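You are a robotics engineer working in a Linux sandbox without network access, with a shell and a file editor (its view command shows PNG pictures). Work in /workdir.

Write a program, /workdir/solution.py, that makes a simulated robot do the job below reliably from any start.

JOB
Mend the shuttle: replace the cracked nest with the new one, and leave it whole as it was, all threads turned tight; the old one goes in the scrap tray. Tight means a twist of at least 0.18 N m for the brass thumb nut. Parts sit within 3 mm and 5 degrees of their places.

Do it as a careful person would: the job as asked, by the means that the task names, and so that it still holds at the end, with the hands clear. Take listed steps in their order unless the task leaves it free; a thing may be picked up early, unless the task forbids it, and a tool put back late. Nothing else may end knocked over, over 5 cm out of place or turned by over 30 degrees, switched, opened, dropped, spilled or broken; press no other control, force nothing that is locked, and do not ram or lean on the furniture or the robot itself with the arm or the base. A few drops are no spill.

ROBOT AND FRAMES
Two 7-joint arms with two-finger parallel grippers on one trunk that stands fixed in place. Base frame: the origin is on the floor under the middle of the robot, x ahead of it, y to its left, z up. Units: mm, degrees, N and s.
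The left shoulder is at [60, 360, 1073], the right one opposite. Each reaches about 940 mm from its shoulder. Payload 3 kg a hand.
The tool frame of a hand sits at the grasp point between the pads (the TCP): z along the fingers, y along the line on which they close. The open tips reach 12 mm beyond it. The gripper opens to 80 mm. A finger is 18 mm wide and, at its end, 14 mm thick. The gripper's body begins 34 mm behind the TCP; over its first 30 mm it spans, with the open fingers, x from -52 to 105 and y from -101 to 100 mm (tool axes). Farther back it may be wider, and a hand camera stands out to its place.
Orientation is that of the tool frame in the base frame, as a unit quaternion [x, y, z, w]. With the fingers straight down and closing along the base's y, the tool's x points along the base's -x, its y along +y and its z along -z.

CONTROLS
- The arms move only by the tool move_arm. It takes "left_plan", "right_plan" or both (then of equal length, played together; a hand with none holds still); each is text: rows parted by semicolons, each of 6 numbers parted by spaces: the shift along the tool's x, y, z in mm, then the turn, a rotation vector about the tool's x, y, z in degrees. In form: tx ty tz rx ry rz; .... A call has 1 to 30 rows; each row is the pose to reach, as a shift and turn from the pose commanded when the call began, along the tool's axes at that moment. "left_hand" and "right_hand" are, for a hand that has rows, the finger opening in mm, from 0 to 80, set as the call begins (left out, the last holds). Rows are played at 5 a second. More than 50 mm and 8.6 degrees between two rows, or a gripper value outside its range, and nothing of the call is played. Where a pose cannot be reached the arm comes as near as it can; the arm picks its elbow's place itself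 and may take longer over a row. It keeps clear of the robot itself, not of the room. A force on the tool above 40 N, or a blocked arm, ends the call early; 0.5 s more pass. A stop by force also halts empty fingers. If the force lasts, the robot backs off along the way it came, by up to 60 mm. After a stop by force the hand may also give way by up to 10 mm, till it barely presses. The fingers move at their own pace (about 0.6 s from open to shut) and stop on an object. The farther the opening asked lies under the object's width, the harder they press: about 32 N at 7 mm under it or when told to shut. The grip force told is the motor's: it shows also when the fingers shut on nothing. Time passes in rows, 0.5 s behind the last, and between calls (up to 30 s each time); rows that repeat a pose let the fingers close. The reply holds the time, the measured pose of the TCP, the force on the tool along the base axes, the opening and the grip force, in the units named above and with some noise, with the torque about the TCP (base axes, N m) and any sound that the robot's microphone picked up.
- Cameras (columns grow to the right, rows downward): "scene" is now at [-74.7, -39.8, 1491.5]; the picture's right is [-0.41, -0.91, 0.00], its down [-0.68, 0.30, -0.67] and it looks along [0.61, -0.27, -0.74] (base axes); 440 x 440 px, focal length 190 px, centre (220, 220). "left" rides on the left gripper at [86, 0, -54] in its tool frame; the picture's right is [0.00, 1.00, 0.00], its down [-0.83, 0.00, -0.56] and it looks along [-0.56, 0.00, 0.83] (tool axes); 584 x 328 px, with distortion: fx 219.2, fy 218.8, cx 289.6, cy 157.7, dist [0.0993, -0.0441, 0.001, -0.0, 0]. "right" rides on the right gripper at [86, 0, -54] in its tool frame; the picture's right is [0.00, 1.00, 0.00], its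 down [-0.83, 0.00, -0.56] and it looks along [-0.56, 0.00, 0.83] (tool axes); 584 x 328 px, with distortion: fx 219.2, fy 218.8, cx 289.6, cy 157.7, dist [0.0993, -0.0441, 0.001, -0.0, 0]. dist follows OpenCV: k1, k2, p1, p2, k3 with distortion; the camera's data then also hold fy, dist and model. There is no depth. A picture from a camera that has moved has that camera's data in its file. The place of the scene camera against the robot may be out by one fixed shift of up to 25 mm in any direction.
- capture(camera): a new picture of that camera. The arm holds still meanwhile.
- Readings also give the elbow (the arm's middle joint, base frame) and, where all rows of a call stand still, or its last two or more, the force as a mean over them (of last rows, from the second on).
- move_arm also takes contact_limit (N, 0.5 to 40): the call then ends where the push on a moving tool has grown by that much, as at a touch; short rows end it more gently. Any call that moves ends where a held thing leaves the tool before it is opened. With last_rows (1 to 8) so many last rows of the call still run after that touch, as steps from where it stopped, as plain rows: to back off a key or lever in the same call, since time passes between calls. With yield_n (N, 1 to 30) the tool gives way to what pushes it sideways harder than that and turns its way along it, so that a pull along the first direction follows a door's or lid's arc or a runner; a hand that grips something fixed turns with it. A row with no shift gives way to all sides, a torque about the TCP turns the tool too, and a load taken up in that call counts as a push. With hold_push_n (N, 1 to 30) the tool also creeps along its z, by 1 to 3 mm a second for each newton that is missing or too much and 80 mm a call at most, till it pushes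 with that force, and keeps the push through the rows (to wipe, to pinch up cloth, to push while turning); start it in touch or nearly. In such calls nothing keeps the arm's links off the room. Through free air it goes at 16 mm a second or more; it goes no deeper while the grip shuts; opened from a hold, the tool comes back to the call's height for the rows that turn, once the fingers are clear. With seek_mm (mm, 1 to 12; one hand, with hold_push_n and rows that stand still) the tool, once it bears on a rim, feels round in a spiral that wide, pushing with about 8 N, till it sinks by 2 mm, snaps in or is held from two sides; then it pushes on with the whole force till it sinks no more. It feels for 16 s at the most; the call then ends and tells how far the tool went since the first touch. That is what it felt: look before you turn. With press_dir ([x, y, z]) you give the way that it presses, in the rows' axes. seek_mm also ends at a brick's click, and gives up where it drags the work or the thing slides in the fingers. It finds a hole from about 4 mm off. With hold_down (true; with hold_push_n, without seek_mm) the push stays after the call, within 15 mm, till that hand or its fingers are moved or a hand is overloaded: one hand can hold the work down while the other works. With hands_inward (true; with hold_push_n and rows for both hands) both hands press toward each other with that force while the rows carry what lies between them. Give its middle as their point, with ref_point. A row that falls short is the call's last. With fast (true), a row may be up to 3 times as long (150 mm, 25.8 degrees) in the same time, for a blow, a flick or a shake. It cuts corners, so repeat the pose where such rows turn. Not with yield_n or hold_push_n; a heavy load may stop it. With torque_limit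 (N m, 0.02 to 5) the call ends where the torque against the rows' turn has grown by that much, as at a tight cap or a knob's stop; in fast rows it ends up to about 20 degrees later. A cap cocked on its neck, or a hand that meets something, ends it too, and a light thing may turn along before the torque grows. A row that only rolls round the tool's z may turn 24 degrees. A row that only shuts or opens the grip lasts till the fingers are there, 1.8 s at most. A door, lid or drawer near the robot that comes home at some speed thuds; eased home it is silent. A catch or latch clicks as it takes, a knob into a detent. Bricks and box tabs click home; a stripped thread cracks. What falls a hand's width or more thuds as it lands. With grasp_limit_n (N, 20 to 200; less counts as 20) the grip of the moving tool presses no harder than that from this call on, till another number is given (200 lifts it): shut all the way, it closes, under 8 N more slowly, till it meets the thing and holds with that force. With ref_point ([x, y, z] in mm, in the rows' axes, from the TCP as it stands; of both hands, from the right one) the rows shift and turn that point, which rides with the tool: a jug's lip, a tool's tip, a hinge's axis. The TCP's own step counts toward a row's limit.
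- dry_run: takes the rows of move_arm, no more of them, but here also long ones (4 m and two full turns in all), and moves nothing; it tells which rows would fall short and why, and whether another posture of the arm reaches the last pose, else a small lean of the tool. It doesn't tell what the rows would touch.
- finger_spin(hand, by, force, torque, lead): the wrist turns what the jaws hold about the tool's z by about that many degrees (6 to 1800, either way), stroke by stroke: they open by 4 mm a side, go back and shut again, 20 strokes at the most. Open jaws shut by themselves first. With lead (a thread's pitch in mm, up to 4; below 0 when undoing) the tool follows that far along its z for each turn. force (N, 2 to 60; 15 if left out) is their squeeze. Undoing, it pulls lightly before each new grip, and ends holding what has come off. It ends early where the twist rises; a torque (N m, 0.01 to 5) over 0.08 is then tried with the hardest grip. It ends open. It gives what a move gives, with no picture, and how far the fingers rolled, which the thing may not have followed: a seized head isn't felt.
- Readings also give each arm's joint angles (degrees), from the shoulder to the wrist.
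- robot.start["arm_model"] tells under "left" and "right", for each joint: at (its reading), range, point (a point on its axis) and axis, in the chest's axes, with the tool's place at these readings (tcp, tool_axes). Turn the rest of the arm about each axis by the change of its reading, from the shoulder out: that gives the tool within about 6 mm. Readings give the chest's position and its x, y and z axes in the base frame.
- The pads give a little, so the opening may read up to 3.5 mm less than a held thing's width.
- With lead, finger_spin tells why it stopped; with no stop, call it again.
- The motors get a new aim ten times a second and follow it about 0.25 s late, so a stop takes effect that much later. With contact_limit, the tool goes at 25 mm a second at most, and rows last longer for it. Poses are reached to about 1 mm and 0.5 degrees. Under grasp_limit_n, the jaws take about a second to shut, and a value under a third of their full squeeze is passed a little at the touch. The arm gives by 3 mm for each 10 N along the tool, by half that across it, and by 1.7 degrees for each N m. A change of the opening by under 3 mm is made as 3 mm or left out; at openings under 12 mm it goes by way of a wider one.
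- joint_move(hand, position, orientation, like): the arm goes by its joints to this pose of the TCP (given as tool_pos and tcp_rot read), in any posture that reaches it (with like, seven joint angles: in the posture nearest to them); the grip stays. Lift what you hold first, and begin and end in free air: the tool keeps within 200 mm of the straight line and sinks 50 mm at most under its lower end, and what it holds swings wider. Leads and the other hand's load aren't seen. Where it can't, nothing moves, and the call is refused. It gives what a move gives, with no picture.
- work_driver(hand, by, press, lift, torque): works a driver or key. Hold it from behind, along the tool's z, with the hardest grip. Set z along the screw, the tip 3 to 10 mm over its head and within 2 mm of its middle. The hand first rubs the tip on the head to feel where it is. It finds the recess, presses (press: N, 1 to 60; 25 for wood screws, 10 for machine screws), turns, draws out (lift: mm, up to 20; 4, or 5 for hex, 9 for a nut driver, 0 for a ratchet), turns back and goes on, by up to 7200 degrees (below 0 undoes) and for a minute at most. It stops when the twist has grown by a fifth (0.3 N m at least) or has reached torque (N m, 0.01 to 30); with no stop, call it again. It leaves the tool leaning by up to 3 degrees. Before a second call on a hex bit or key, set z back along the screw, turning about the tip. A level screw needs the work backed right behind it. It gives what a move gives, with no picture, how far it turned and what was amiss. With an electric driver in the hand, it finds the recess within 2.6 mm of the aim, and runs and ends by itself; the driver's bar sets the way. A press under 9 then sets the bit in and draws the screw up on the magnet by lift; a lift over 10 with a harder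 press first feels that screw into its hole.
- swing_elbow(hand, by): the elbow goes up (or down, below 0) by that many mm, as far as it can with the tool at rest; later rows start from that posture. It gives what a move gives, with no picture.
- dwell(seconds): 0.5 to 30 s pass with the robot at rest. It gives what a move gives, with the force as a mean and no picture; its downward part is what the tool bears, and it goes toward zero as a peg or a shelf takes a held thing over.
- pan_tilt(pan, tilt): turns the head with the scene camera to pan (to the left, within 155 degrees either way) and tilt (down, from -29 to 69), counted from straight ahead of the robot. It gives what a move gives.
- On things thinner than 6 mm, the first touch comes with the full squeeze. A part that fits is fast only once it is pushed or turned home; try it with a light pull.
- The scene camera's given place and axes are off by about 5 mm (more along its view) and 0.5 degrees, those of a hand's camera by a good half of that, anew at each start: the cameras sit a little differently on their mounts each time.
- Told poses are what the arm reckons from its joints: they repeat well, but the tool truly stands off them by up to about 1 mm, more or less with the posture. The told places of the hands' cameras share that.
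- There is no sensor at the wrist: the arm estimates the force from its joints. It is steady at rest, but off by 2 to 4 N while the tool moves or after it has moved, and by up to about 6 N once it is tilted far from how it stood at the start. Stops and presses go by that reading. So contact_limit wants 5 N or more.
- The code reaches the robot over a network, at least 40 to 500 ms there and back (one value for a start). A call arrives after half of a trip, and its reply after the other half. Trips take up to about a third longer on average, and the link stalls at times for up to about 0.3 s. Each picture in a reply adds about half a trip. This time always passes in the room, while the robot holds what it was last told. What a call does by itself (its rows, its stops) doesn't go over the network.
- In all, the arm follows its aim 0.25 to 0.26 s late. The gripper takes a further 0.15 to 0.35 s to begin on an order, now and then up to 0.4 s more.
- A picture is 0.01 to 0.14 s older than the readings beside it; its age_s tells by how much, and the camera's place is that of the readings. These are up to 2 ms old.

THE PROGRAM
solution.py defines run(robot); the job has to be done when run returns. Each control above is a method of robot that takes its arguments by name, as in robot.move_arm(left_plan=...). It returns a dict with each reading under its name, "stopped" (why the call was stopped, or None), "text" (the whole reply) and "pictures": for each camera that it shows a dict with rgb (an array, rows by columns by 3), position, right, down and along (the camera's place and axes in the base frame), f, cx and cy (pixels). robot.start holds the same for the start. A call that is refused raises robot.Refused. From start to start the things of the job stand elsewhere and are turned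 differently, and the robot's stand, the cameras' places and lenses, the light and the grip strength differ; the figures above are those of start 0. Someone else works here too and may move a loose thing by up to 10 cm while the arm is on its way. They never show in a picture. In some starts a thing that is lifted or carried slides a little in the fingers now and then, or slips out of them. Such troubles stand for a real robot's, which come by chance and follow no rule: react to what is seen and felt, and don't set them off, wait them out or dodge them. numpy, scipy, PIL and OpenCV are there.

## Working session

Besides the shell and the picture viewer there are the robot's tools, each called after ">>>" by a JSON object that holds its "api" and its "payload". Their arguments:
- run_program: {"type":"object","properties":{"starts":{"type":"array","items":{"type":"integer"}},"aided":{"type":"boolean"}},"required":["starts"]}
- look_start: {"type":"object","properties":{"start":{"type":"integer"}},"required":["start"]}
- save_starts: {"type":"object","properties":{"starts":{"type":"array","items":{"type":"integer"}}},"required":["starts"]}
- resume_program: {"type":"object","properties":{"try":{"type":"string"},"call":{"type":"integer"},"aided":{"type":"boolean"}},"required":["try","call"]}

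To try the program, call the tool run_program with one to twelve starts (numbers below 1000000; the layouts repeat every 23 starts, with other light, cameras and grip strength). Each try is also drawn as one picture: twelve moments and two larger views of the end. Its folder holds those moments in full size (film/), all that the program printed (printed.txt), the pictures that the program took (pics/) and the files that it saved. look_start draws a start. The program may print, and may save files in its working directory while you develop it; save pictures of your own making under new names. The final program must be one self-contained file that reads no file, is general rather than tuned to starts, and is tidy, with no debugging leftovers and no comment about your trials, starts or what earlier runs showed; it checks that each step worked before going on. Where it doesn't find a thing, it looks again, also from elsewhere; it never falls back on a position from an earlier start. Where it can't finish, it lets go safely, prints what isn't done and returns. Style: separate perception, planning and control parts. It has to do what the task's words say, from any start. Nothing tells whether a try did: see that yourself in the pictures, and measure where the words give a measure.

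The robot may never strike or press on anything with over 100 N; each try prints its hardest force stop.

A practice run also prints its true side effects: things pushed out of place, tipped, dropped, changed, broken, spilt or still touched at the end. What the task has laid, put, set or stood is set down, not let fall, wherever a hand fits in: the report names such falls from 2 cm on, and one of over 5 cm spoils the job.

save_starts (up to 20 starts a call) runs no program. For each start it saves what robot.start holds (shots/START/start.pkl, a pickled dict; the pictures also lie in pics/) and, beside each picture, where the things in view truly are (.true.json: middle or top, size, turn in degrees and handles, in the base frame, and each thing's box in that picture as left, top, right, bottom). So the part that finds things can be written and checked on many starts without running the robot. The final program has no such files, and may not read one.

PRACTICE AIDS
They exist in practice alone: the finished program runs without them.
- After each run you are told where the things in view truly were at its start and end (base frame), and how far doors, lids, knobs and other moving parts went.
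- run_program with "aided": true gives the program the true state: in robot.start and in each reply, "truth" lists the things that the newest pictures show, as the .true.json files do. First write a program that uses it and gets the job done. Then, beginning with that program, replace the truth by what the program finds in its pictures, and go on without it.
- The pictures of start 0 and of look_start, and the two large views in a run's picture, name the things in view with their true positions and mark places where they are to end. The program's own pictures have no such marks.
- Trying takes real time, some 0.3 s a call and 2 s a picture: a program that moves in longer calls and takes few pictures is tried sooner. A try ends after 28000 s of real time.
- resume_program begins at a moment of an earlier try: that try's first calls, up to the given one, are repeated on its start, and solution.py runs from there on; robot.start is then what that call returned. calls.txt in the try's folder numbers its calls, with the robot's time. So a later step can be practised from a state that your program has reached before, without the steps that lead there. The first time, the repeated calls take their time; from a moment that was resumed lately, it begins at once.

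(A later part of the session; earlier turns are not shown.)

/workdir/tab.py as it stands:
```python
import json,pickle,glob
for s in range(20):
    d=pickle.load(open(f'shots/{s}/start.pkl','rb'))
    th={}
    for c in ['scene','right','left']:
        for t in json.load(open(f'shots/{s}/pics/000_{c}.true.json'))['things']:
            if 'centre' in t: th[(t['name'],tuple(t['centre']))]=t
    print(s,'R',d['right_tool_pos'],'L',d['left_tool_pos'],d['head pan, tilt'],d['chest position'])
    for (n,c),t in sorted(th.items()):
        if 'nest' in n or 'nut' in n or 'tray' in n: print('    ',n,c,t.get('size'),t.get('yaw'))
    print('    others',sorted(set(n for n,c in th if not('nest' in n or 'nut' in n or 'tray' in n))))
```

```bash
cd /workdir; python tab.py; ls runs/015_start0/pics; for r in 010 011 012 013; do echo == $r; tail -n 32 runs/${r}_start0/solution.py | cut -c1-200; done
```

```text
0 R [453.4, -441.3, 1067.5] L [483.0, 44.1, 984.2] [-24.0, 48.1] [0.1, 0.2, 1073.0]
     brass thumb nut (770.0, -283.0, 765.0) [28.0, 28.0, 18.0] -90.0
     brass thumb nut (770.0, -207.0, 765.0) [28.0, 28.0, 18.0] -90.0
     cracked nest (770.0, -245.0, 744.0) [104.0, 40.0, 24.0] -90.0
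     new nest (642.0, -404.0, 732.0) [104.0, 40.0, 24.0] 47.0
     scrap tray (716.0, 1.0, 740.0) [110.0, 160.0, 40.0] -91.0
    others ['green test lead', 'power lever', 'white plug', 'white test lead']
1 R [511.4, -356.6, 992.9] L [481.1, 65.2, 1009.2] [-11.6, 48.4] [0.0, 0.1, 1073.1]
     brass thumb nut (770.0, -283.0, 765.0) [28.0, 28.0, 18.0] -90.0
     brass thumb nut (770.0, -207.0, 765.0) [28.0, 28.0, 18.0] -90.0
     cracked nest (770.0, -245.0, 744.0) [104.0, 40.0, 24.0] -90.0
     new nest (824.0, -380.0, 732.0) [104.0, 40.0, 24.0] 61.0
     scrap tray (695.0, -41.0, 740.0) [110.0, 160.0, 40.0] -89.0
    others ['green test lead', 'power lever', 'white plug', 'white test lead']
2 R [421.3, -304.8, 1070.5] L [408.0, 45.7, 1068.6] [-12.0, 42.9] [0.1, 0.2, 1073.1]
     brass thumb nut (770.0, -283.0, 765.0) [28.0, 28.0, 18.0] -90.0
     brass thumb nut (770.0, -207.0, 765.0) [28.0, 28.0, 18.0] -90.0
     cracked nest (770.0, -245.0, 744.0) [104.0, 40.0, 24.0] -90.0
     new nest (692.0, -368.0, 732.0) [104.0, 40.0, 24.0] -85.0
    others ['white plug']
3 R [504.5, -374.0, 1058.1] L [554.7, -16.7, 981.0] [-8.5, 43.8] [-0.1, -0.0, 1073.1]
     brass thumb nut (770.0, -333.0, 765.0) [28.0, 28.0, 18.0] -90.0
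     brass thumb nut (770.0, -257.0, 765.0) [28.0, 28.0, 18.0] -90.0
     cracked nest (770.0, -295.0, 744.0) [104.0, 40.0, 24.0] -90.0
     new nest (650.0, -316.0, 732.0) [104.0, 40.0, 24.0] 109.0
     scrap tray (715.0, -65.0, 740.0) [110.0, 160.0, 40.0] -85.0
    others ['green plug', 'green test lead', 'power lever', 'white plug', 'white test lead']
4 R [432.1, -328.1, 1069.9] L [407.7, 48.2, 1050.4] [-4.9, 43.1] [-0.1, 0.0, 1073.0]
     brass thumb nut (770.0, -333.0, 765.0) [28.0, 28.0, 18.0] -90.0
     brass thumb nut (770.0, -257.0, 765.0) [28.0, 28.0, 18.0] -90.0
     cracked nest (770.0, -295.0, 744.0) [104.0, 40.0, 24.0] -90.0
     new nest (864.0, -220.0, 732.0) [104.0, 40.0, 24.0] -114.0
     scrap tray (672.0, -58.0, 740.0) [110.0, 160.0, 40.0] -81.0
    others ['white plug', 'white test lead']
5 R [412.0, -379.7, 987.4] L [478.8, 77.1, 990.0] [-17.7, 41.7] [0.0, 0.1, 1072.9]
     brass thumb nut (770.0, -283.0, 765.0) [28.0, 28.0, 18.0] -90.0
     brass thumb nut (770.0, -207.0, 765.0) [28.0, 28.0, 18.0] -90.0
     cracked nest (770.0, -245.0, 744.0) [104.0, 40.0, 24.0] -90.0
     new nest (743.0, -422.0, 732.0) [104.0, 40.0, 24.0] 33.0
     scrap tray (682.0, -30.0, 740.0) [110.0, 160.0, 40.0] -103.0
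    others ['green test lead', 'power lever', 'white plug', 'white test lead']
6 R [503.5, -463.3, 1086.1] L [407.5, 51.4, 1051.0] [-14.2, 47.8] [-0.0, -0.1, 1073.1]
     brass thumb nut (770.0, -333.0, 765.0) [28.0, 28.0, 18.0] -90.0
     brass thumb nut (770.0, -257.0, 765.0) [28.0, 28.0, 18.0] -90.0
     cracked nest (770.0, -295.0, 744.0) [104.0, 40.0, 24.0] -90.0
     new nest (661.0, -352.0, 732.0) [104.0, 40.0, 24.0] 17.0
    others ['white plug', 'white test lead']
7 R [458.8, -303.4, 1028.6] L [485.4, 11.9, 1069.4] [-8.2, 43.0] [0.0, 0.1, 1073.1]
     brass thumb nut (770.0, -283.0, 765.0) [28.0, 28.0, 18.0] -90.0
     brass thumb nut (770.0, -207.0, 765.0) [28.0, 28.0, 18.0] -90.0
     cracked nest (770.0, -245.0, 744.0) [104.0, 40.0, 24.0] -90.0
     new nest (760.0, -374.0, 732.0) [104.0, 40.0, 24.0] -178.0
     scrap tray (735.0, -14.0, 740.0) [110.0, 160.0, 40.0] -103.0
    others ['white plug', 'white test lead']
8 R [500.9, -431.2, 1023.7] L [409.3, 32.2, 1075.9] [-7.1, 50.1] [-0.1, 0.0, 1073.2]
     brass thumb nut (770.0, -283.0, 765.0) [28.0, 28.0, 18.0] -90.0
     brass thumb nut (770.0, -207.0, 765.0) [28.0, 28.0, 18.0] -90.0
     cracked nest (770.0, -245.0, 744.0) [104.0, 40.0, 24.0] -90.0
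     new nest (661.0, -398.0, 732.0) [104.0, 40.0, 24.0] -57.0
    others ['white plug']
9 R [427.7, -429.6, 985.1] L [482.4, 47.1, 1030.4] [-13.2, 43.5] [-0.1, -0.0, 1073.0]
     brass thumb nut (770.0, -283.0, 765.0) [28.0, 28.0, 18.0] -90.0
     brass thumb nut (770.0, -207.0, 765.0) [28.0, 28.0, 18.0] -90.0
     cracked nest (770.0, -245.0, 744.0) [104.0, 40.0, 24.0] -90.0
     new nest (694.0, -470.0, 732.0) [104.0, 40.0, 24.0] 29.0
     scrap tray (703.0, -32.0, 740.0) [110.0, 160.0, 40.0] -70.0
    others ['green test lead', 'power lever', 'white plug', 'white test lead']
10 R [384.0, -349.3, 1048.0] L [640.6, 29.2, 1077.1] [-17.9, 44.0] [-0.1, 0.0, 1072.8]
     brass thumb nut (770.0, -283.0, 765.0) [28.0, 28.0, 18.0] -90.0
     brass thumb nut (770.0, -207.0, 765.0) [28.0, 28.0, 18.0] -90.0
     cracked nest (770.0, -245.0, 744.0) [104.0, 40.0, 24.0] -90.0
     new nest (657.0, -432.0, 732.0) [104.0, 40.0, 24.0] -16.0
     scrap tray (813.0, -40.0, 740.0) [110.0, 160.0, 40.0] -112.0
    others ['green plug', 'green test lead', 'power lever', 'white plug', 'white test lead']
11 R [567.4, -408.8, 1010.2] L [481.6, 62.9, 1010.9] [-8.9, 31.9] [0.0, 0.0, 1073.1]
     brass thumb nut (770.0, -283.0, 765.0) [28.0, 28.0, 18.0] -90.0
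     brass thumb nut (770.0, -207.0, 765.0) [28.0, 28.0, 18.0] -90.0
     cracked nest (770.0, -245.0, 744.0) [104.0, 40.0, 24.0] -90.0
     new nest (696.0, -390.0, 732.0) [104.0, 40.0, 24.0] 49.0
     scrap tray (796.0, -29.0, 740.0) [110.0, 160.0, 40.0] -115.0
    others ['green test lead', 'white plug', 'white test lead']
12 R [391.1, -338.4, 1040.8] L [594.2, 36.7, 1028.9] [-17.0, 53.8] [-0.1, 0.0, 1072.9]
     brass thumb nut (770.0, -283.0, 765.0) [28.0, 28.0, 18.0] -90.0
     brass thumb nut (770.0, -207.0, 765.0) [28.0, 28.0, 18.0] -90.0
     cracked nest (770.0, -245.0, 744.0) [104.0, 40.0, 24.0] -90.0
     new nest (684.0, -404.0, 732.0) [104.0, 40.0, 24.0] 154.0
     scrap tray (845.0, -47.0, 740.0) [110.0, 160.0, 40.0] -101.0
    others ['green plug', 'green test lead', 'power lever', 'white plug', 'white test lead']
13 R [494.8, -443.7, 996.2] L [638.3, 33.0, 986.9] [-14.3, 44.9] [-0.0, 0.0, 1073.1]
     brass thumb nut (770.0, -283.0, 765.0) [28.0, 28.0, 18.0] -90.0
     brass thumb nut (770.0, -207.0, 765.0) [28.0, 28.0, 18.0] -90.0
     cracked nest (770.0, -245.0, 744.0) [104.0, 40.0, 24.0] -90.0
     new nest (691.0, -343.0, 732.0) [104.0, 40.0, 24.0] 171.0
     scrap tray (655.0, -38.0, 740.0) [110.0, 160.0, 40.0] -86.0
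    others ['green plug', 'green test lead', 'power lever', 'white plug', 'white test lead']
14 R [515.9, -347.2, 983.0] L [483.1, 45.4, 1035.3] [-9.9, 43.8] [0.1, -0.1, 1073.1]
     brass thumb nut (770.0, -283.0, 765.0) [28.0, 28.0, 18.0] -90.0
     brass thumb nut (770.0, -207.0, 765.0) [28.0, 28.0, 18.0] -90.0
     cracked nest (770.0, -245.0, 744.0) [104.0, 40.0, 24.0] -90.0
     new nest (644.0, -236.0, 732.0) [104.0, 40.0, 24.0] 57.0
     scrap tray (783.0, -3.0, 740.0) [110.0, 160.0, 40.0] -84.0
    others ['green test lead', 'power lever', 'white plug', 'white test lead']
15 R [458.2, -305.5, 999.5] L [479.4, 74.1, 1001.3] [-6.9, 43.3] [-0.0, -0.1, 1073.0]
     brass thumb nut (770.0, -283.0, 765.0) [28.0, 28.0, 18.0] -90.0
     brass thumb nut (770.0, -207.0, 765.0) [28.0, 28.0, 18.0] -90.0
     cracked nest (770.0, -245.0, 744.0) [104.0, 40.0, 24.0] -90.0
     new nest (878.0, -218.0, 732.0) [104.0, 40.0, 24.0] 40.0
     scrap tray (732.0, -29.0, 740.0) [110.0, 160.0, 40.0] -52.0
    others ['green test lead', 'power lever', 'white plug', 'white test lead']
16 R [407.1, -362.7, 1059.7] L [574.5, 6.7, 989.1] [-14.5, 44.7] [-0.0, -0.0, 1072.9]
     brass thumb nut (770.0, -283.0, 765.0) [28.0, 28.0, 18.0] -90.0
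     brass thumb nut (770.0, -207.0, 765.0) [28.0, 28.0, 18.0] -90.0
     cracked nest (770.0, -245.0, 744.0) [104.0, 40.0, 24.0] -90.0
     new nest (709.0, -411.0, 732.0) [104.0, 40.0, 24.0] 169.0
     scrap tray (700.0, -30.0, 740.0) [110.0, 160.0, 40.0] -71.0
    others ['green plug', 'green test lead', 'power lever', 'white plug', 'white test lead']
17 R [417.9, -372.8, 1031.3] L [662.2, 119.1, 1011.1] [-5.1, 46.4] [-0.1, 0.1, 1073.0]
     brass thumb nut (770.0, -283.0, 765.0) [28.0, 28.0, 18.0] -90.0
     brass thumb nut (770.0, -207.0, 765.0) [28.0, 28.0, 18.0] -90.0
     cracked nest (770.0, -245.0, 744.0) [104.0, 40.0, 24.0] -90.0
     new nest (900.0, -343.0, 732.0) [104.0, 40.0, 24.0] -128.0
     scrap tray (678.0, -37.0, 740.0) [110.0, 160.0, 40.0] -69.0
    others ['green plug', 'green test lead', 'power lever', 'white plug', 'white test lead']
18 R [460.9, -400.6, 1022.0] L [628.9, 15.8, 1041.6] [-20.3, 51.1] [0.0, -0.0, 1072.9]
     brass thumb nut (770.0, -333.0, 765.0) [28.0, 28.0, 18.0] -90.0
     brass thumb nut (770.0, -257.0, 765.0) [28.0, 28.0, 18.0] -90.0
     cracked nest (770.0, -295.0, 744.0) [104.0, 40.0, 24.0] -90.0
     new nest (658.0, -394.0, 732.0) [104.0, 40.0, 24.0] 20.0
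     scrap tray (712.0, -42.0, 740.0) [110.0, 160.0, 40.0] -94.0
    others ['green plug', 'green test lead', 'power lever', 'white plug', 'white test lead']
19 R [519.1, -434.7, 1054.9] L [681.5, 156.1, 1067.2] [-19.6, 49.7] [0.1, -0.1, 1072.9]
     brass thumb nut (770.0, -283.0, 765.0) [28.0, 28.0, 18.0] -90.0
     brass thumb nut (770.0, -207.0, 765.0) [28.0, 28.0, 18.0] -90.0
     cracked nest (770.0, -245.0, 744.0) [104.0, 40.0, 24.0] -90.0
     new nest (653.0, -299.0, 732.0) [104.0, 40.0, 24.0] -91.0
     scrap tray (713.0, -6.0, 740.0) [110.0, 160.0, 40.0] -100.0
    others ['green plug', 'green test lead', 'power lever', 'white plug', 'white test lead']
000_left.json
000_left.png
000_right.json
000_right.png
000_scene.json
000_scene.png
003_right.json
003_right.png
006_right.json
006_right.png
008_right.json
008_right.png
010_right.json
010_right.png
013_right.json
013_right.png
015_right.json
015_right.png
018_right.json
018_right.png
020_right.json
020_right.png
022_right.json
022_right.png
026_right.json
026_right.png
028_right.json
028_right.png
031_right.json
031_right.png
== 010
extra_=extra
def doup(a,xy,park):
    for t in range(3):
        a.go([*park,800],down_rot(30),width=44); a.cap()
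        park=min((x[1][:2] for x in truth(a.last2,'nut')),key=lambda c:np.linalg.norm(np.array(c)-park))
        a.go([*park,734.5],down_rot(30),contact_limit=8); a.show('at')
        raw(a,[Z],0,'grip'); a.cap()
        a.go([*park,790]); a.show('lift'); a.cap(); print(truth(a.last2,'nut'))
        if a.last['right_width']>20 and not a.last['stopped']: break
    a.go([*xy,790],down_rot(120)); a.cap(); a.go([*xy,783],down_rot(120)); a.show('over'); a.cap(); print(truth(a.last2,'nut'))
    a.go([*xy,770],contact_limit=6,step=2); a.show('down'); a.cap(); print(truth(a.last2,'nut'))
    raw(a,roll(220,1.25),tag='turn',hold_push_n=5); a.cap(); print(truth(a.last2,'nut'))
    z=a.pos[2]
    raw(a,[[0,0,-1*(i+1),0,0,0] for i in range(5)],tag='pull',contact_limit=6)
    if not a.last['stopped']: return False
    for k in range(12):
        raw(a,[Z]+roll(-(120-yaw_of(a))),38,'back')
        raw(a,[Z],0,'grip')
        raw(a,roll(220,1.25,24),tag='turn',torque_limit=0.3)
        if k>=5 or k==0: a.cap(); print(truth(a.last2,'nut'))
        if a.last['stopped']: break
    r=robot_.dwell(seconds=1); print(r['right_torque'])
    for j in range(8):
        raw(a,[[0,0,0,0,0,3]]*3,tag='tight'); a.cap(); print(truth(a.last2,'nut'))
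    raw(a,[Z],40,'open')
    a.go([*xy,820]); a.go([*xy,820],down_rot(30))
    return True

def run(robot):
    global robot_; robot_=robot
    a=Arm(robot,'right')
    doup(a,[770,-283],[660,-200])
== 011
extra_=extra
def doup(a,xy,park):
    for t in range(3):
        a.go([*park,800],down_rot(95),width=44); a.cap()
        park=min((x[1][:2] for x in truth(a.last2,'nut')),key=lambda c:np.linalg.norm(np.array(c)-park))
        a.go([*park,734.5],down_rot(95),contact_limit=8); a.show('at')
        raw(a,[Z],0,'grip'); a.cap()
        a.go([*park,790]); a.show('lift'); a.cap(); print(truth(a.last2,'nut'))
        if a.last['right_width']>20 and not a.last['stopped']: break
    a.go([*xy,790],down_rot(120)); a.cap(); a.go([*xy,783],down_rot(120)); a.show('over'); a.cap(); print(truth(a.last2,'nut'))
    a.go([*xy,770],contact_limit=6,step=2); a.show('down'); a.cap(); print(truth(a.last2,'nut'))
    raw(a,roll(220,1.25),tag='turn',hold_push_n=5); a.cap(); print(truth(a.last2,'nut'))
    z=a.pos[2]
    raw(a,[[0,0,-1*(i+1),0,0,0] for i in range(5)],tag='pull',contact_limit=6)
    if not a.last['stopped']: return False
    for k in range(12):
        raw(a,[Z]+roll(-(120-yaw_of(a))),38,'back')
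        raw(a,[Z],0,'grip')
        raw(a,roll(220,1.25,24),tag='turn',torque_limit=0.3)
        if k>=5 or k==0: a.cap(); print(truth(a.last2,'nut'))
        if a.last['stopped']: break
    r=robot_.dwell(seconds=1); print(r['right_torque'])
    for j in range(8):
        raw(a,[[0,0,0,0,0,3]]*3,tag='tight'); a.cap(); print(truth(a.last2,'nut'))
    raw(a,[Z],40,'open')
    a.go([*xy,820]); a.go([*xy,820],down_rot(30))
    return True

def run(robot):
    global robot_; robot_=robot
    a=Arm(robot,'right')
    doup(a,[770,-283],[660,-200])
== 012
        d=J.T@np.linalg.solve(J@J.T+1e-3*np.eye(6),e); d*=min(1,0.2/np.abs(d).max())
        q[free]+=np.degrees(d)
    return q,np.linalg.norm(e)
def raw(a,rows,width=None,tag='',**kw):
    d={a.side+'_plan':'; '.join(' '.join('%.3f'%v for v in r) for r in rows)}
    if width is not None: d[a.side+'_hand']=width
    a.last=a.r.move_arm(**d,**kw); a.show(tag); e=extra(a.last)
    if e: print('      ',e)
    if 'blocked' in e: raise SystemExit
    return a.last
Z=[0]*6
def roll(total,lead=0,step=24):
    n=int(np.ceil(abs(total)/step)); return [[0,0,lead*total*(i+1)/n/360,0,0,total*(i+1)/n] for i in range(n)]
def yaw_of(a): return (a.rot*Rot.from_quat([0,1,0,0]).inv()).as_euler('zyx',degrees=True)[0]

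extra_=extra
def nutyaw(a):
    a.cap(); return [x[2] for x in truth(a.last2,'nut') if x[1][2]>750]
def run(robot):
    a=Arm(robot,'right')
    for lim in (0.1,0.1,0.15,0.2,0.2,0.25,0.3,0.3,0.4,0.5,0.6,0.8):
        y=yaw_of(a)
        raw(a,roll(45,1.25,1.5),tag='lim %.2f'%lim,torque_limit=lim); print('   turned',y-yaw_of(a),'nut',nutyaw(a))
        raw(a,[Z]+(roll(-100) if yaw_of(a)<-20 else []),38,'open'); raw(a,[Z],0,'grip')
    r=robot.finger_spin(hand='right',by=40,force=15,torque=0.35,lead=1.25); a.last=r; a.show('spin'); print(extra(r),nutyaw(a))
    raw(a,[Z],0,'grip')
    for lim in (0.1,0.2,0.3,0.4,0.5,0.6):
        y=yaw_of(a)
        raw(a,roll(-15,1.25,1.5),tag='undo lim %.2f'%lim,torque_limit=lim); print('   turned',y-yaw_of(a),'nut',nutyaw(a))
        if not a.last['stopped']: break
        raw(a,[Z],38,'open'); raw(a,[Z],0,'grip')
    r=robot.finger_spin(hand='right',by=90,force=15,torque=0.35,lead=1.25); a.last=r; a.show('spin'); print(extra(r),nutyaw(a))
== 013
        e=np.r_[(p-pp)/300,Rot.from_matrix(R.as_matrix()@RR.T).as_rotvec()]
        if np.linalg.norm(e)<1e-5: break
        J=J[:,free].copy(); J[:3]/=300
        d=J.T@np.linalg.solve(J@J.T+1e-3*np.eye(6),e); d*=min(1,0.2/np.abs(d).max())
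        q[free]+=np.degrees(d)
    return q,np.linalg.norm(e)
def raw(a,rows,width=None,tag='',**kw):
    d={a.side+'_plan':'; '.join(' '.join('%.3f'%v for v in r) for r in rows)}
    if width is not None: d[a.side+'_hand']=width
    a.last=a.r.move_arm(**d,**kw); a.show(tag); e=extra(a.last)
    if e: print('      ',e)
    if 'blocked' in e: raise SystemExit
    return a.last
Z=[0]*6
def roll(total,lead=0,step=24):
    n=int(np.ceil(abs(total)/step)); return [[0,0,lead*total*(i+1)/n/360,0,0,total*(i+1)/n] for i in range(n)]
def yaw_of(a): return (a.rot*Rot.from_quat([0,1,0,0]).inv()).as_euler('zyx',degrees=True)[0]

extra_=extra
def run(robot):
    a=Arm(robot,'right'); l=Arm(robot,'left'); k=Kin(robot.start,'right')
    l.go([560,250,1050]); a.last=l.last
    a.go([620,-150,930],down_rot(0)); a.show()
    q,e=ik(k,a.pos,a.rot,a.last['right_joint angles'],-10)
    a.last=robot.joint_move(hand='right',position=list(a.pos),orientation=list(a.rot.as_quat()),like=list(q)); l.last=a.last
    l.look([620,-150,1000],330,-90,-56)
    for y in (0,45,90,135,-45,-90):
        a.go([620,-150,930],down_rot(y),width=80 if y!=-90 else 30); a.show(); l.cap(); robot.capture(camera='scene')
    a.go([620,-150,930],down_rot(90),width=80); l.last=a.last
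    l.look([620,-150,960],190,-90,-56)
    a.go([620,-150,930],down_rot(90),width=28,extra=4); l.cap()
    a.go([620,-150,930],down_rot(0),width=28,extra=4); l.cap()
```

```bash
cd /workdir; cut -c1-250 runs/011_start0/printed.txt | grep -v "^\[(" | head -90; echo; cut -c1-230 runs/012_start0/printed.txt | grep -v '^open\|^grip' | head -70
```

```text
at t 234.6 p [660.4, -199.5, 734.7] ypr [94.9 -0.  -0.2] F [-1.1, 0.3, -1.2] T [0.07, -0.3, 0.14] w 43.7 g 0.0 j [5.2, 44.9, 9.4, 107.3, -13.9, 28.9, -70.8] stop None
grip t 236.3 p [660.3, -199.2, 734.8] ypr [94.9 -0.2  0.3] F [-1.3, 1.0, -1.1] T [0.03, -0.28, 0.04] w 26.8 g 32.0 j [4.9, 44.9, 9.6, 107.5, -13.8, 28.5, -71.0] stop None
lift t 237.4 p [660.0, -200.2, 789.6] ypr [94.9 -0.1  0.2] F [-0.4, 1.1, -1.1] T [0.1, -0.08, 0.01] w 26.8 g 31.8 j [3.4, 37.7, 11.5, 110.2, -12.5, 33.1, -71.9] stop None
over t 239.7 p [770.0, -283.6, 783.7] ypr [ 1.2e+02 -4.0e-01 -1.0e-01] F [-0.1, 0.2, -0.6] T [0.13, -0.07, 0.11] w 26.8 g 32.4 j [-6.1, 52.4, 15.1, 84.2, -17.0, 45.2, -104.6] stop None
      > stopped in row 5 (right hand): the force on the tool changed by as much as was asked; the commanded pose now lies on the row's line, as far along as the tool got [770.3, -283.7, 777.9]
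down t 241.4 p [770.3, -283.7, 777.9] ypr [ 1.2e+02 -4.0e-01 -1.0e-01] F [0.4, -0.3, -0.7] T [0.05, -0.02, 0.1] w 26.8 g 32.1 j [-5.9, 53.2, 14.9, 83.8, -17.1, 44.9, -104.6] stop stopped in row 5 (right hand): the force on the tool changed by as much
turn t 244.8 p [770.4, -282.3, 777.0] ypr [-100.    -0.1   -0.2] F [0.7, 0.7, 4.5] T [-0.06, 0.01, -0.01] w 26.8 g 32.5 j [25.1, 55.5, -23.8, 82.8, 26.5, 47.3, 92.4] stop None
pull t 246.7 p [770.4, -282.3, 777.0] ypr [-99.8   0.   -0.2] F [2.7, 1.9, 0.7] T [-0.01, -0.06, 0.0] w 26.8 g 32.0 j [25.1, 55.5, -23.7, 82.9, 26.5, 47.3, 92.4] stop stopped in row 5 (right hand): the force on the tool changed by as much as was aske
       stopped in row 5 (right hand): the force on the tool changed by as much as was asked; the commanded pose now lies on the row's line, as far along as the tool got
back t 249.9 p [769.8, -283.6, 777.4] ypr [ 1.202e+02 -1.000e-01 -5.000e-01] F [-1.6, 0.4, 0.1] T [0.16, -0.19, 0.05] w 37.7 g 0.1 j [-7.4, 53.6, 16.9, 83.6, -19.8, 45.6, -103.2] stop None
grip t 251.0 p [770.3, -283.1, 777.5] ypr [119.9  -0.3  -0.4] F [1.3, 1.3, -0.2] T [0.11, -0.18, 0.07] w 26.8 g 31.9 j [-7.3, 53.6, 16.8, 83.5, -19.7, 45.6, -103.0] stop None
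turn t 253.6 p [770.0, -282.6, 776.6] ypr [-1.004e+02 -1.000e-01 -1.000e-01] F [0.4, 3.3, 0.1] T [-0.02, -0.14, 0.07] w 26.8 g 32.2 j [24.9, 55.4, -23.5, 83.0, 26.5, 47.1, 92.7] stop None
back t 256.9 p [769.5, -283.4, 776.4] ypr [ 1.208e+02 -1.000e-01 -5.000e-01] F [0.2, -0.1, 0.6] T [0.16, 0.05, 0.05] w 37.7 g 0.1 j [-7.7, 53.8, 17.3, 83.6, -20.3, 45.5, -103.5] stop None
grip t 258.1 p [770.2, -283.3, 776.2] ypr [120.   -0.3  -0.3] F [2.4, 1.3, 1.4] T [0.03, -0.09, 0.03] w 27.0 g 32.1 j [-7.6, 53.8, 17.2, 83.5, -20.1, 45.5, -102.9] stop None
turn t 260.8 p [770.1, -282.4, 775.3] ypr [-1.001e+02 -1.000e-01 -2.000e-01] F [-0.6, 3.0, 0.2] T [0.06, -0.06, 0.01] w 27.0 g 31.3 j [24.5, 55.4, -22.9, 82.9, 25.7, 46.9, 92.8] stop None
back t 263.9 p [769.4, -283.3, 775.3] ypr [120.8  -0.3  -0.7] F [-0.6, -0.6, 1.6] T [0.27, -0.06, -0.01] w 38.0 g 0.0 j [-6.9, 53.6, 16.3, 83.7, -19.5, 45.2, -103.9] stop None
grip t 265.1 p [770.4, -283.1, 775.8] ypr [120.2  -0.5  -0.5] F [2.0, 2.1, 1.1] T [0.01, -0.07, 0.09] w 27.0 g 32.3 j [-6.8, 53.6, 16.2, 83.6, -19.3, 45.1, -103.4] stop None
turn t 267.7 p [770.2, -282.6, 774.9] ypr [-100.    -0.2   -0.1] F [0.9, 3.2, -1.5] T [0.09, 0.15, 0.09] w 27.0 g 32.1 j [25.1, 55.7, -23.8, 82.9, 26.8, 47.0, 92.2] stop None
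back t 270.8 p [769.6, -284.3, 774.8] ypr [ 1.205e+02 -1.000e-01 -1.000e-01] F [-0.2, -0.4, 0.7] T [0.14, -0.04, 0.01] w 38.0 g 0.0 j [-7.7, 54.0, 17.2, 83.5, -19.8, 45.5, -103.8] stop None
grip t 271.9 p [770.2, -283.2, 774.9] ypr [120.5  -0.2  -0.4] F [0.0, 1.9, 0.5] T [0.09, -0.15, 0.04] w 26.8 g 31.8 j [-7.4, 54.0, 17.0, 83.3, -19.9, 45.5, -103.6] stop None
turn t 274.5 p [770.2, -282.4, 774.2] ypr [-99.9   0.   -0.2] F [-0.3, 3.7, -0.2] T [0.0, -0.22, 0.16] w 26.8 g 32.3 j [24.7, 55.7, -23.3, 82.7, 26.2, 47.1, 92.4] stop None
back t 277.7 p [769.2, -283.5, 773.5] ypr [ 1.207e+02 -1.000e-01 -2.000e-01] F [-1.9, -0.4, 0.5] T [0.13, -0.21, 0.05] w 38.0 g 0.1 j [-7.0, 53.8, 16.3, 83.6, -19.0, 45.1, -104.3] stop None
grip t 278.8 p [770.1, -282.8, 774.0] ypr [120.3  -0.2  -0.3] F [2.6, 2.5, 0.7] T [0.01, -0.14, 0.15] w 26.8 g 32.0 j [-6.8, 53.8, 16.1, 83.6, -18.9, 45.0, -103.7] stop None
turn t 281.4 p [769.9, -283.0, 773.3] ypr [-1.001e+02 -1.000e-01 -2.000e-01] F [-0.9, 4.4, -0.8] T [0.04, -0.22, 0.14] w 26.8 g 32.4 j [24.3, 55.5, -22.7, 82.9, 25.6, 46.7, 92.8] stop None
back t 285.0 p [769.3, -283.1, 773.5] ypr [ 1.21e+02 -2.00e-01 -1.00e-01] F [0.0, 0.9, 1.0] T [-0.04, -0.02, -0.03] w 37.7 g 0.1 j [-8.5, 54.2, 18.2, 83.6, -21.1, 45.3, -103.5] stop None
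grip t 286.2 p [770.1, -282.8, 773.4] ypr [120.3  -0.3  -0. ] F [3.4, 1.9, -0.1] T [0.01, -0.05, 0.1] w 26.5 g 32.0 j [-8.3, 54.3, 18.1, 83.5, -20.9, 45.3, -102.9] stop None
turn t 288.8 p [769.9, -282.9, 772.7] ypr [-100.2   -0.2   -0. ] F [0.2, 5.4, -2.5] T [-0.06, -0.13, 0.11] w 26.5 g 32.0 j [24.2, 55.6, -22.6, 82.9, 25.9, 46.5, 92.8] stop None
back t 292.0 p [770.1, -283.3, 772.9] ypr [120.9  -0.2  -0.3] F [-0.9, 1.6, 0.6] T [-0.16, -0.12, 0.02] w 37.7 g 0.2 j [-8.3, 54.4, 18.0, 83.4, -21.1, 45.3, -103.3] stop None
grip t 293.2 p [770.1, -283.0, 772.7] ypr [ 1.207e+02 -5.000e-01 -1.000e-01] F [1.4, 2.8, 0.1] T [-0.01, -0.03, 0.09] w 26.8 g 31.4 j [-8.3, 54.3, 18.0, 83.5, -21.1, 45.1, -103.2] stop None
turn t 295.8 p [770.3, -282.6, 771.5] ypr [-100.     0.    -0.2] F [0.2, 4.0, 0.3] T [-0.08, -0.09, -0.03] w 26.8 g 31.9 j [24.2, 55.7, -22.6, 82.7, 25.5, 46.7, 92.7] stop None
back t 299.1 p [770.0, -282.6, 771.4] ypr [121.1  -0.3  -0.6] F [-0.7, -0.4, 0.2] T [0.13, -0.13, 0.1] w 37.7 g 0.1 j [-8.2, 54.5, 18.0, 83.3, -21.5, 45.4, -103.2] stop None
grip t 300.2 p [770.3, -282.9, 771.3] ypr [120.8  -0.4  -0.5] F [1.2, 0.3, -0.2] T [0.22, -0.1, 0.13] w 26.8 g 31.8 j [-8.2, 54.5, 18.0, 83.3, -21.4, 45.3, -103.0] stop None
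turn t 302.4 p [770.0, -282.7, 771.1] ypr [-26.6  -0.3  -0.2] F [3.9, 1.3, 0.7] T [-0.13, -0.02, 0.12] w 26.8 g 32.1 j [13.9, 53.0, -9.4, 84.0, 10.7, 43.6, 27.1] stop stopped in row 9 (right hand): the torque grew by the amount asked; the commanded p
       stopped in row 9 (right hand): the torque grew by the amount asked; the commanded pose is now the measured one
[-0.12, -0.09, 0.11]
tight t 305.2 p [769.8, -282.6, 771.1] ypr [-29.5  -0.4  -0.1] F [4.3, 2.7, -0.4] T [0.15, 0.08, 0.14] w 26.8 g 32.0 j [14.5, 53.0, -10.0, 84.1, 11.3, 43.4, 29.7] stop None
tight t 306.5 p [769.5, -282.6, 771.3] ypr [-32.7  -0.5  -0.2] F [1.8, 3.1, 0.6] T [0.06, 0.13, 0.15] w 26.8 g 31.5 j [15.0, 53.0, -10.6, 84.2, 11.9, 43.3, 32.6] stop None
tight t 307.8 p [769.4, -282.4, 771.3] ypr [-35.7  -0.4  -0.1] F [4.1, 2.7, 0.2] T [-0.01, 0.11, 0.18] w 26.8 g 32.2 j [15.4, 53.1, -11.1, 84.1, 12.5, 43.5, 35.3] stop None
tight t 309.1 p [769.4, -282.4, 771.3] ypr [-38.1  -0.4  -0.3] F [1.3, 0.7, 0.6] T [0.17, -0.24, 0.27] w 26.8 g 32.0 j [15.7, 53.2, -11.5, 84.1, 12.9, 43.6, 37.5] stop None
tight t 310.3 p [769.5, -282.4, 771.3] ypr [-41.   -0.4  -0.3] F [-1.8, 1.5, 1.2] T [-0.04, 0.05, 0.18] w 26.5 g 32.4 j [16.2, 53.3, -12.1, 84.0, 13.5, 43.8, 40.1] stop None
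tight t 311.6 p [769.4, -282.2, 771.3] ypr [-43.9  -0.5  -0.3] F [2.9, 1.3, 0.1] T [0.02, 0.15, 0.36] w 26.5 g 32.2 j [16.6, 53.4, -12.6, 84.0, 14.0, 43.8, 42.7] stop None
tight t 312.9 p [769.4, -282.2, 771.3] ypr [-46.9  -0.4  -0.4] F [-2.5, 0.1, 1.2] T [0.17, -0.09, 0.23] w 26.5 g 32.3 j [17.1, 53.5, -13.2, 84.0, 14.6, 43.9, 45.4] stop None
tight t 314.2 p [769.5, -282.2, 771.3] ypr [-50.1  -0.2  -0.2] F [-2.8, 1.9, 1.5] T [-0.02, -0.11, 0.04] w 26.5 g 32.9 j [17.4, 53.6, -13.6, 83.6, 15.3, 44.3, 48.2] stop None
open t 315.3 p [769.5, -282.3, 771.3] ypr [-50.1  -0.3  -0.2] F [0.5, 2.0, -0.2] T [-0.05, 0.05, -0.01] w 40.6 g 0.0 j [17.4, 53.6, -13.6, 83.7, 15.3, 44.3, 48.3] stop None

lim 0.10 t 303.7 p [769.7, -282.6, 771.4] ypr [-29.2  -0.4  -0.2] F [-0.1, 2.8, 0.6] T [0.18, -0.02, -0.05] w 26.8 g 31.5 j [14.4, 53.0, -9.9, 84.0, 11.2, 43.5, 29.4] stop stopped in row 3 (right hand): the torque grew by the amou
       stopped in row 3 (right hand): the torque grew by the amount asked; the commanded pose is now the measured one
   turned 2.585049768954473 nut [-64.0]
lim 0.10 t 307.8 p [770.0, -283.3, 771.6] ypr [71.4 -0.3 -0.2] F [1.0, 0.0, -2.4] T [0.05, 0.04, -0.07] w 27.0 g 32.7 j [-1.2, 53.0, 9.0, 83.9, -10.8, 43.7, -59.3] stop stopped in row 2 (right hand): the torque grew by the amount 
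       stopped in row 2 (right hand): the torque grew by the amount asked; the commanded pose is now the measured one
   turned 0.2528278032569915 nut [-63.0]
lim 0.15 t 310.9 p [770.0, -283.3, 771.6] ypr [70.6 -0.3 -0.2] F [1.7, -0.5, -2.4] T [0.2, 0.02, 0.02] w 27.0 g 31.9 j [-1.0, 53.0, 8.9, 83.8, -10.7, 43.8, -58.6] stop stopped in row 2 (right hand): the torque grew by the amount a
       stopped in row 2 (right hand): the torque grew by the amount asked; the commanded pose is now the measured one
   turned 0.8258455252580603 nut [-64.0]
lim 0.20 t 314.7 p [770.0, -283.3, 771.7] ypr [67.8 -0.3 -0.2] F [-3.0, -0.3, 0.1] T [0.18, -0.2, 0.05] w 27.0 g 32.4 j [-0.6, 52.9, 8.4, 83.8, -10.1, 43.8, -56.1] stop stopped in row 3 (right hand): the torque grew by the amount 
       stopped in row 3 (right hand): the torque grew by the amount asked; the commanded pose is now the measured one
   turned 3.05058646777438 nut [-67.0]
lim 0.20 t 318.3 p [770.0, -283.3, 771.7] ypr [65.2 -0.2 -0.3] F [-1.7, -0.8, 1.9] T [0.09, 0.16, 0.1] w 27.0 g 32.3 j [-0.2, 52.9, 7.9, 83.8, -9.6, 43.8, -53.8] stop stopped in row 3 (right hand): the torque grew by the amount as
       stopped in row 3 (right hand): the torque grew by the amount asked; the commanded pose is now the measured one
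   turned 3.1471317064213054 nut [-69.0]
lim 0.25 t 325.3 p [770.0, -283.1, 771.8] ypr [49.3 -0.1 -0.5] F [1.4, -0.7, 1.2] T [0.2, 0.2, 0.15] w 26.5 g 32.1 j [2.2, 52.8, 5.0, 83.6, -6.3, 43.9, -39.5] stop stopped in row 12 (right hand): the torque grew by the amount aske
       stopped in row 12 (right hand): the torque grew by the amount asked; the commanded pose is now the measured one
   turned 15.96376460230075 nut [-72.0]
lim 0.30 t 329.9 p [769.8, -283.2, 771.7] ypr [43.8  0.2 -0.3] F [0.4, 1.6, 0.4] T [0.04, -0.11, -0.04] w 26.5 g 31.7 j [2.9, 52.8, 4.0, 83.5, -5.1, 44.2, -34.8] stop stopped in row 5 (right hand): the torque grew by the amount as
       stopped in row 5 (right hand): the torque grew by the amount asked; the commanded pose is now the measured one
   turned 5.490842553723404 nut [-77.0]
lim 0.30 t 333.2 p [769.7, -283.3, 771.7] ypr [43.4  0.2 -0.3] F [-0.6, 0.8, -0.5] T [0.04, -0.08, -0.11] w 26.5 g 31.6 j [3.0, 52.8, 4.0, 83.5, -5.0, 44.2, -34.4] stop stopped in row 2 (right hand): the torque grew by the amount 
       stopped in row 2 (right hand): the torque grew by the amount asked; the commanded pose is now the measured one
   turned 0.510837965151552 nut [-77.0]
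lim 0.40 t 336.6 p [769.8, -283.2, 771.7] ypr [42.7  0.2 -0.2] F [-1.3, 0.8, 0.2] T [0.08, -0.17, 0.11] w 26.5 g 32.1 j [3.0, 52.8, 3.9, 83.5, -4.8, 44.2, -33.8] stop stopped in row 3 (right hand): the torque grew by the amount as
       stopped in row 3 (right hand): the torque grew by the amount asked; the commanded pose is now the measured one
   turned 0.8306587091697679 nut [-78.0]
lim 0.50 t 347.6 p [769.5, -282.8, 771.5] ypr [-1.7  0.2 -0.1] F [-0.3, 1.2, -0.4] T [0.04, -0.02, 0.27] w 26.8 g 32.2 j [9.5, 52.7, -4.0, 83.6, 4.5, 44.0, 5.5] stop None
   turned 44.534336737374375 nut [-79.0]
lim 0.60 t 361.6 p [770.3, -282.9, 771.4] ypr [-46.9   0.   -0.1] F [0.5, 3.5, 0.9] T [0.13, -0.24, 0.3] w 26.8 g 31.7 j [16.0, 53.6, -12.1, 83.3, 13.7, 44.6, 45.8] stop None
   turned 44.632654937271134 nut [-81.0]
lim 0.80 t 371.7 p [769.6, -282.9, 771.3] ypr [ 8.4  0.2 -0. ] F [-1.2, 1.4, -1.1] T [-0.18, -0.2, 0.34] w 27.0 g 32.3 j [7.4, 52.8, -1.5, 83.4, 1.7, 44.2, -3.1] stop None
   turned 44.498257671480346 nut [-81.0]
spin t 379.6 p [769.9, -283.1, 771.5] ypr [-32.5   0.3  -0.2] F [-2.5, 1.2, -0.1] T [-0.07, -0.31, 0.04] w 42.1 g 0.0 j [13.4, 53.3, -9.0, 83.1, 10.0, 44.8, 33.4] stop None
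fingers rolled: 40.0 | strokes: 1 [-82.0]
undo lim 0.10 t 383.0 p [770.3, -282.9, 771.6] ypr [-26.6   0.2  -0.2] F [-1.4, 0.4, 1.1] T [0.02, -0.19, 0.23] w 26.8 g 31.9 j [12.6, 53.1, -7.8, 83.2, 8.8, 44.4, 28.1] stop stopped in row 5 (right hand): the torque grew by the a
       stopped in row 5 (right hand): the torque grew by the amount asked; the commanded pose is now the measured one
   turned -5.921421917674248 nut [-81.0]
undo lim 0.20 t 386.6 p [770.4, -282.9, 771.6] ypr [-24.2   0.1  -0.1] F [-0.9, -0.5, 0.2] T [0.02, 0.02, 0.01] w 26.8 g 32.0 j [12.1, 53.0, -7.3, 83.4, 8.4, 44.2, 25.9] stop stopped in row 3 (right hand): the torque grew by the a
       stopped in row 3 (right hand): the torque grew by the amount asked; the commanded pose is now the measured one
   turned -2.7227339519400857 nut [-81.0]
undo lim 0.30 t 390.3 p [770.5, -283.0, 771.6] ypr [-22.    0.1   0. ] F [-0.5, -0.4, 1.2] T [0.07, -0.2, 0.27] w 26.5 g 32.3 j [11.7, 53.0, -6.8, 83.4, 7.9, 44.1, 23.9] stop stopped in row 3 (right hand): the torque grew by the a
       stopped in row 3 (right hand): the torque grew by the amount asked; the commanded pose is now the measured one
   turned -2.2241943709487835 nut [-81.0]
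undo lim 0.40 t 396.7 p [770.9, -282.8, 771.7] ypr [-7.3  0.1  0. ] F [-3.6, -3.4, 0.8] T [0.36, -0.19, 0.01] w 26.5 g 32.3 j [9.5, 53.0, -4.1, 83.2, 4.8, 44.2, 10.9] stop None
   turned -14.92172836564949 nut [-80.0]
spin t 406.4 p [769.9, -283.3, 771.7] ypr [-97.   -0.1  -0.1] F [-0.1, 0.4, 0.4] T [0.11, -0.04, 0.03] w 41.9 g 0.1 j [20.5, 54.5, -17.8, 83.2, 20.3, 45.5, 92.4] stop None
fingers rolled: 90.0 | strokes: 2 [-81.0]
```

```bash
cd /workdir; python -c "
import cv2,numpy as np
ims=[cv2.imread(f'runs/015_start9/pics/{n}_right.png')[::-1,::-1] for n in ('003','006','008','010','020','026')]
cv2.imwrite('tmp/m0.png',np.vstack([np.hstack(ims[i:i+2]) for i in (0,2,4)]))"
```

```text
(no output)
```

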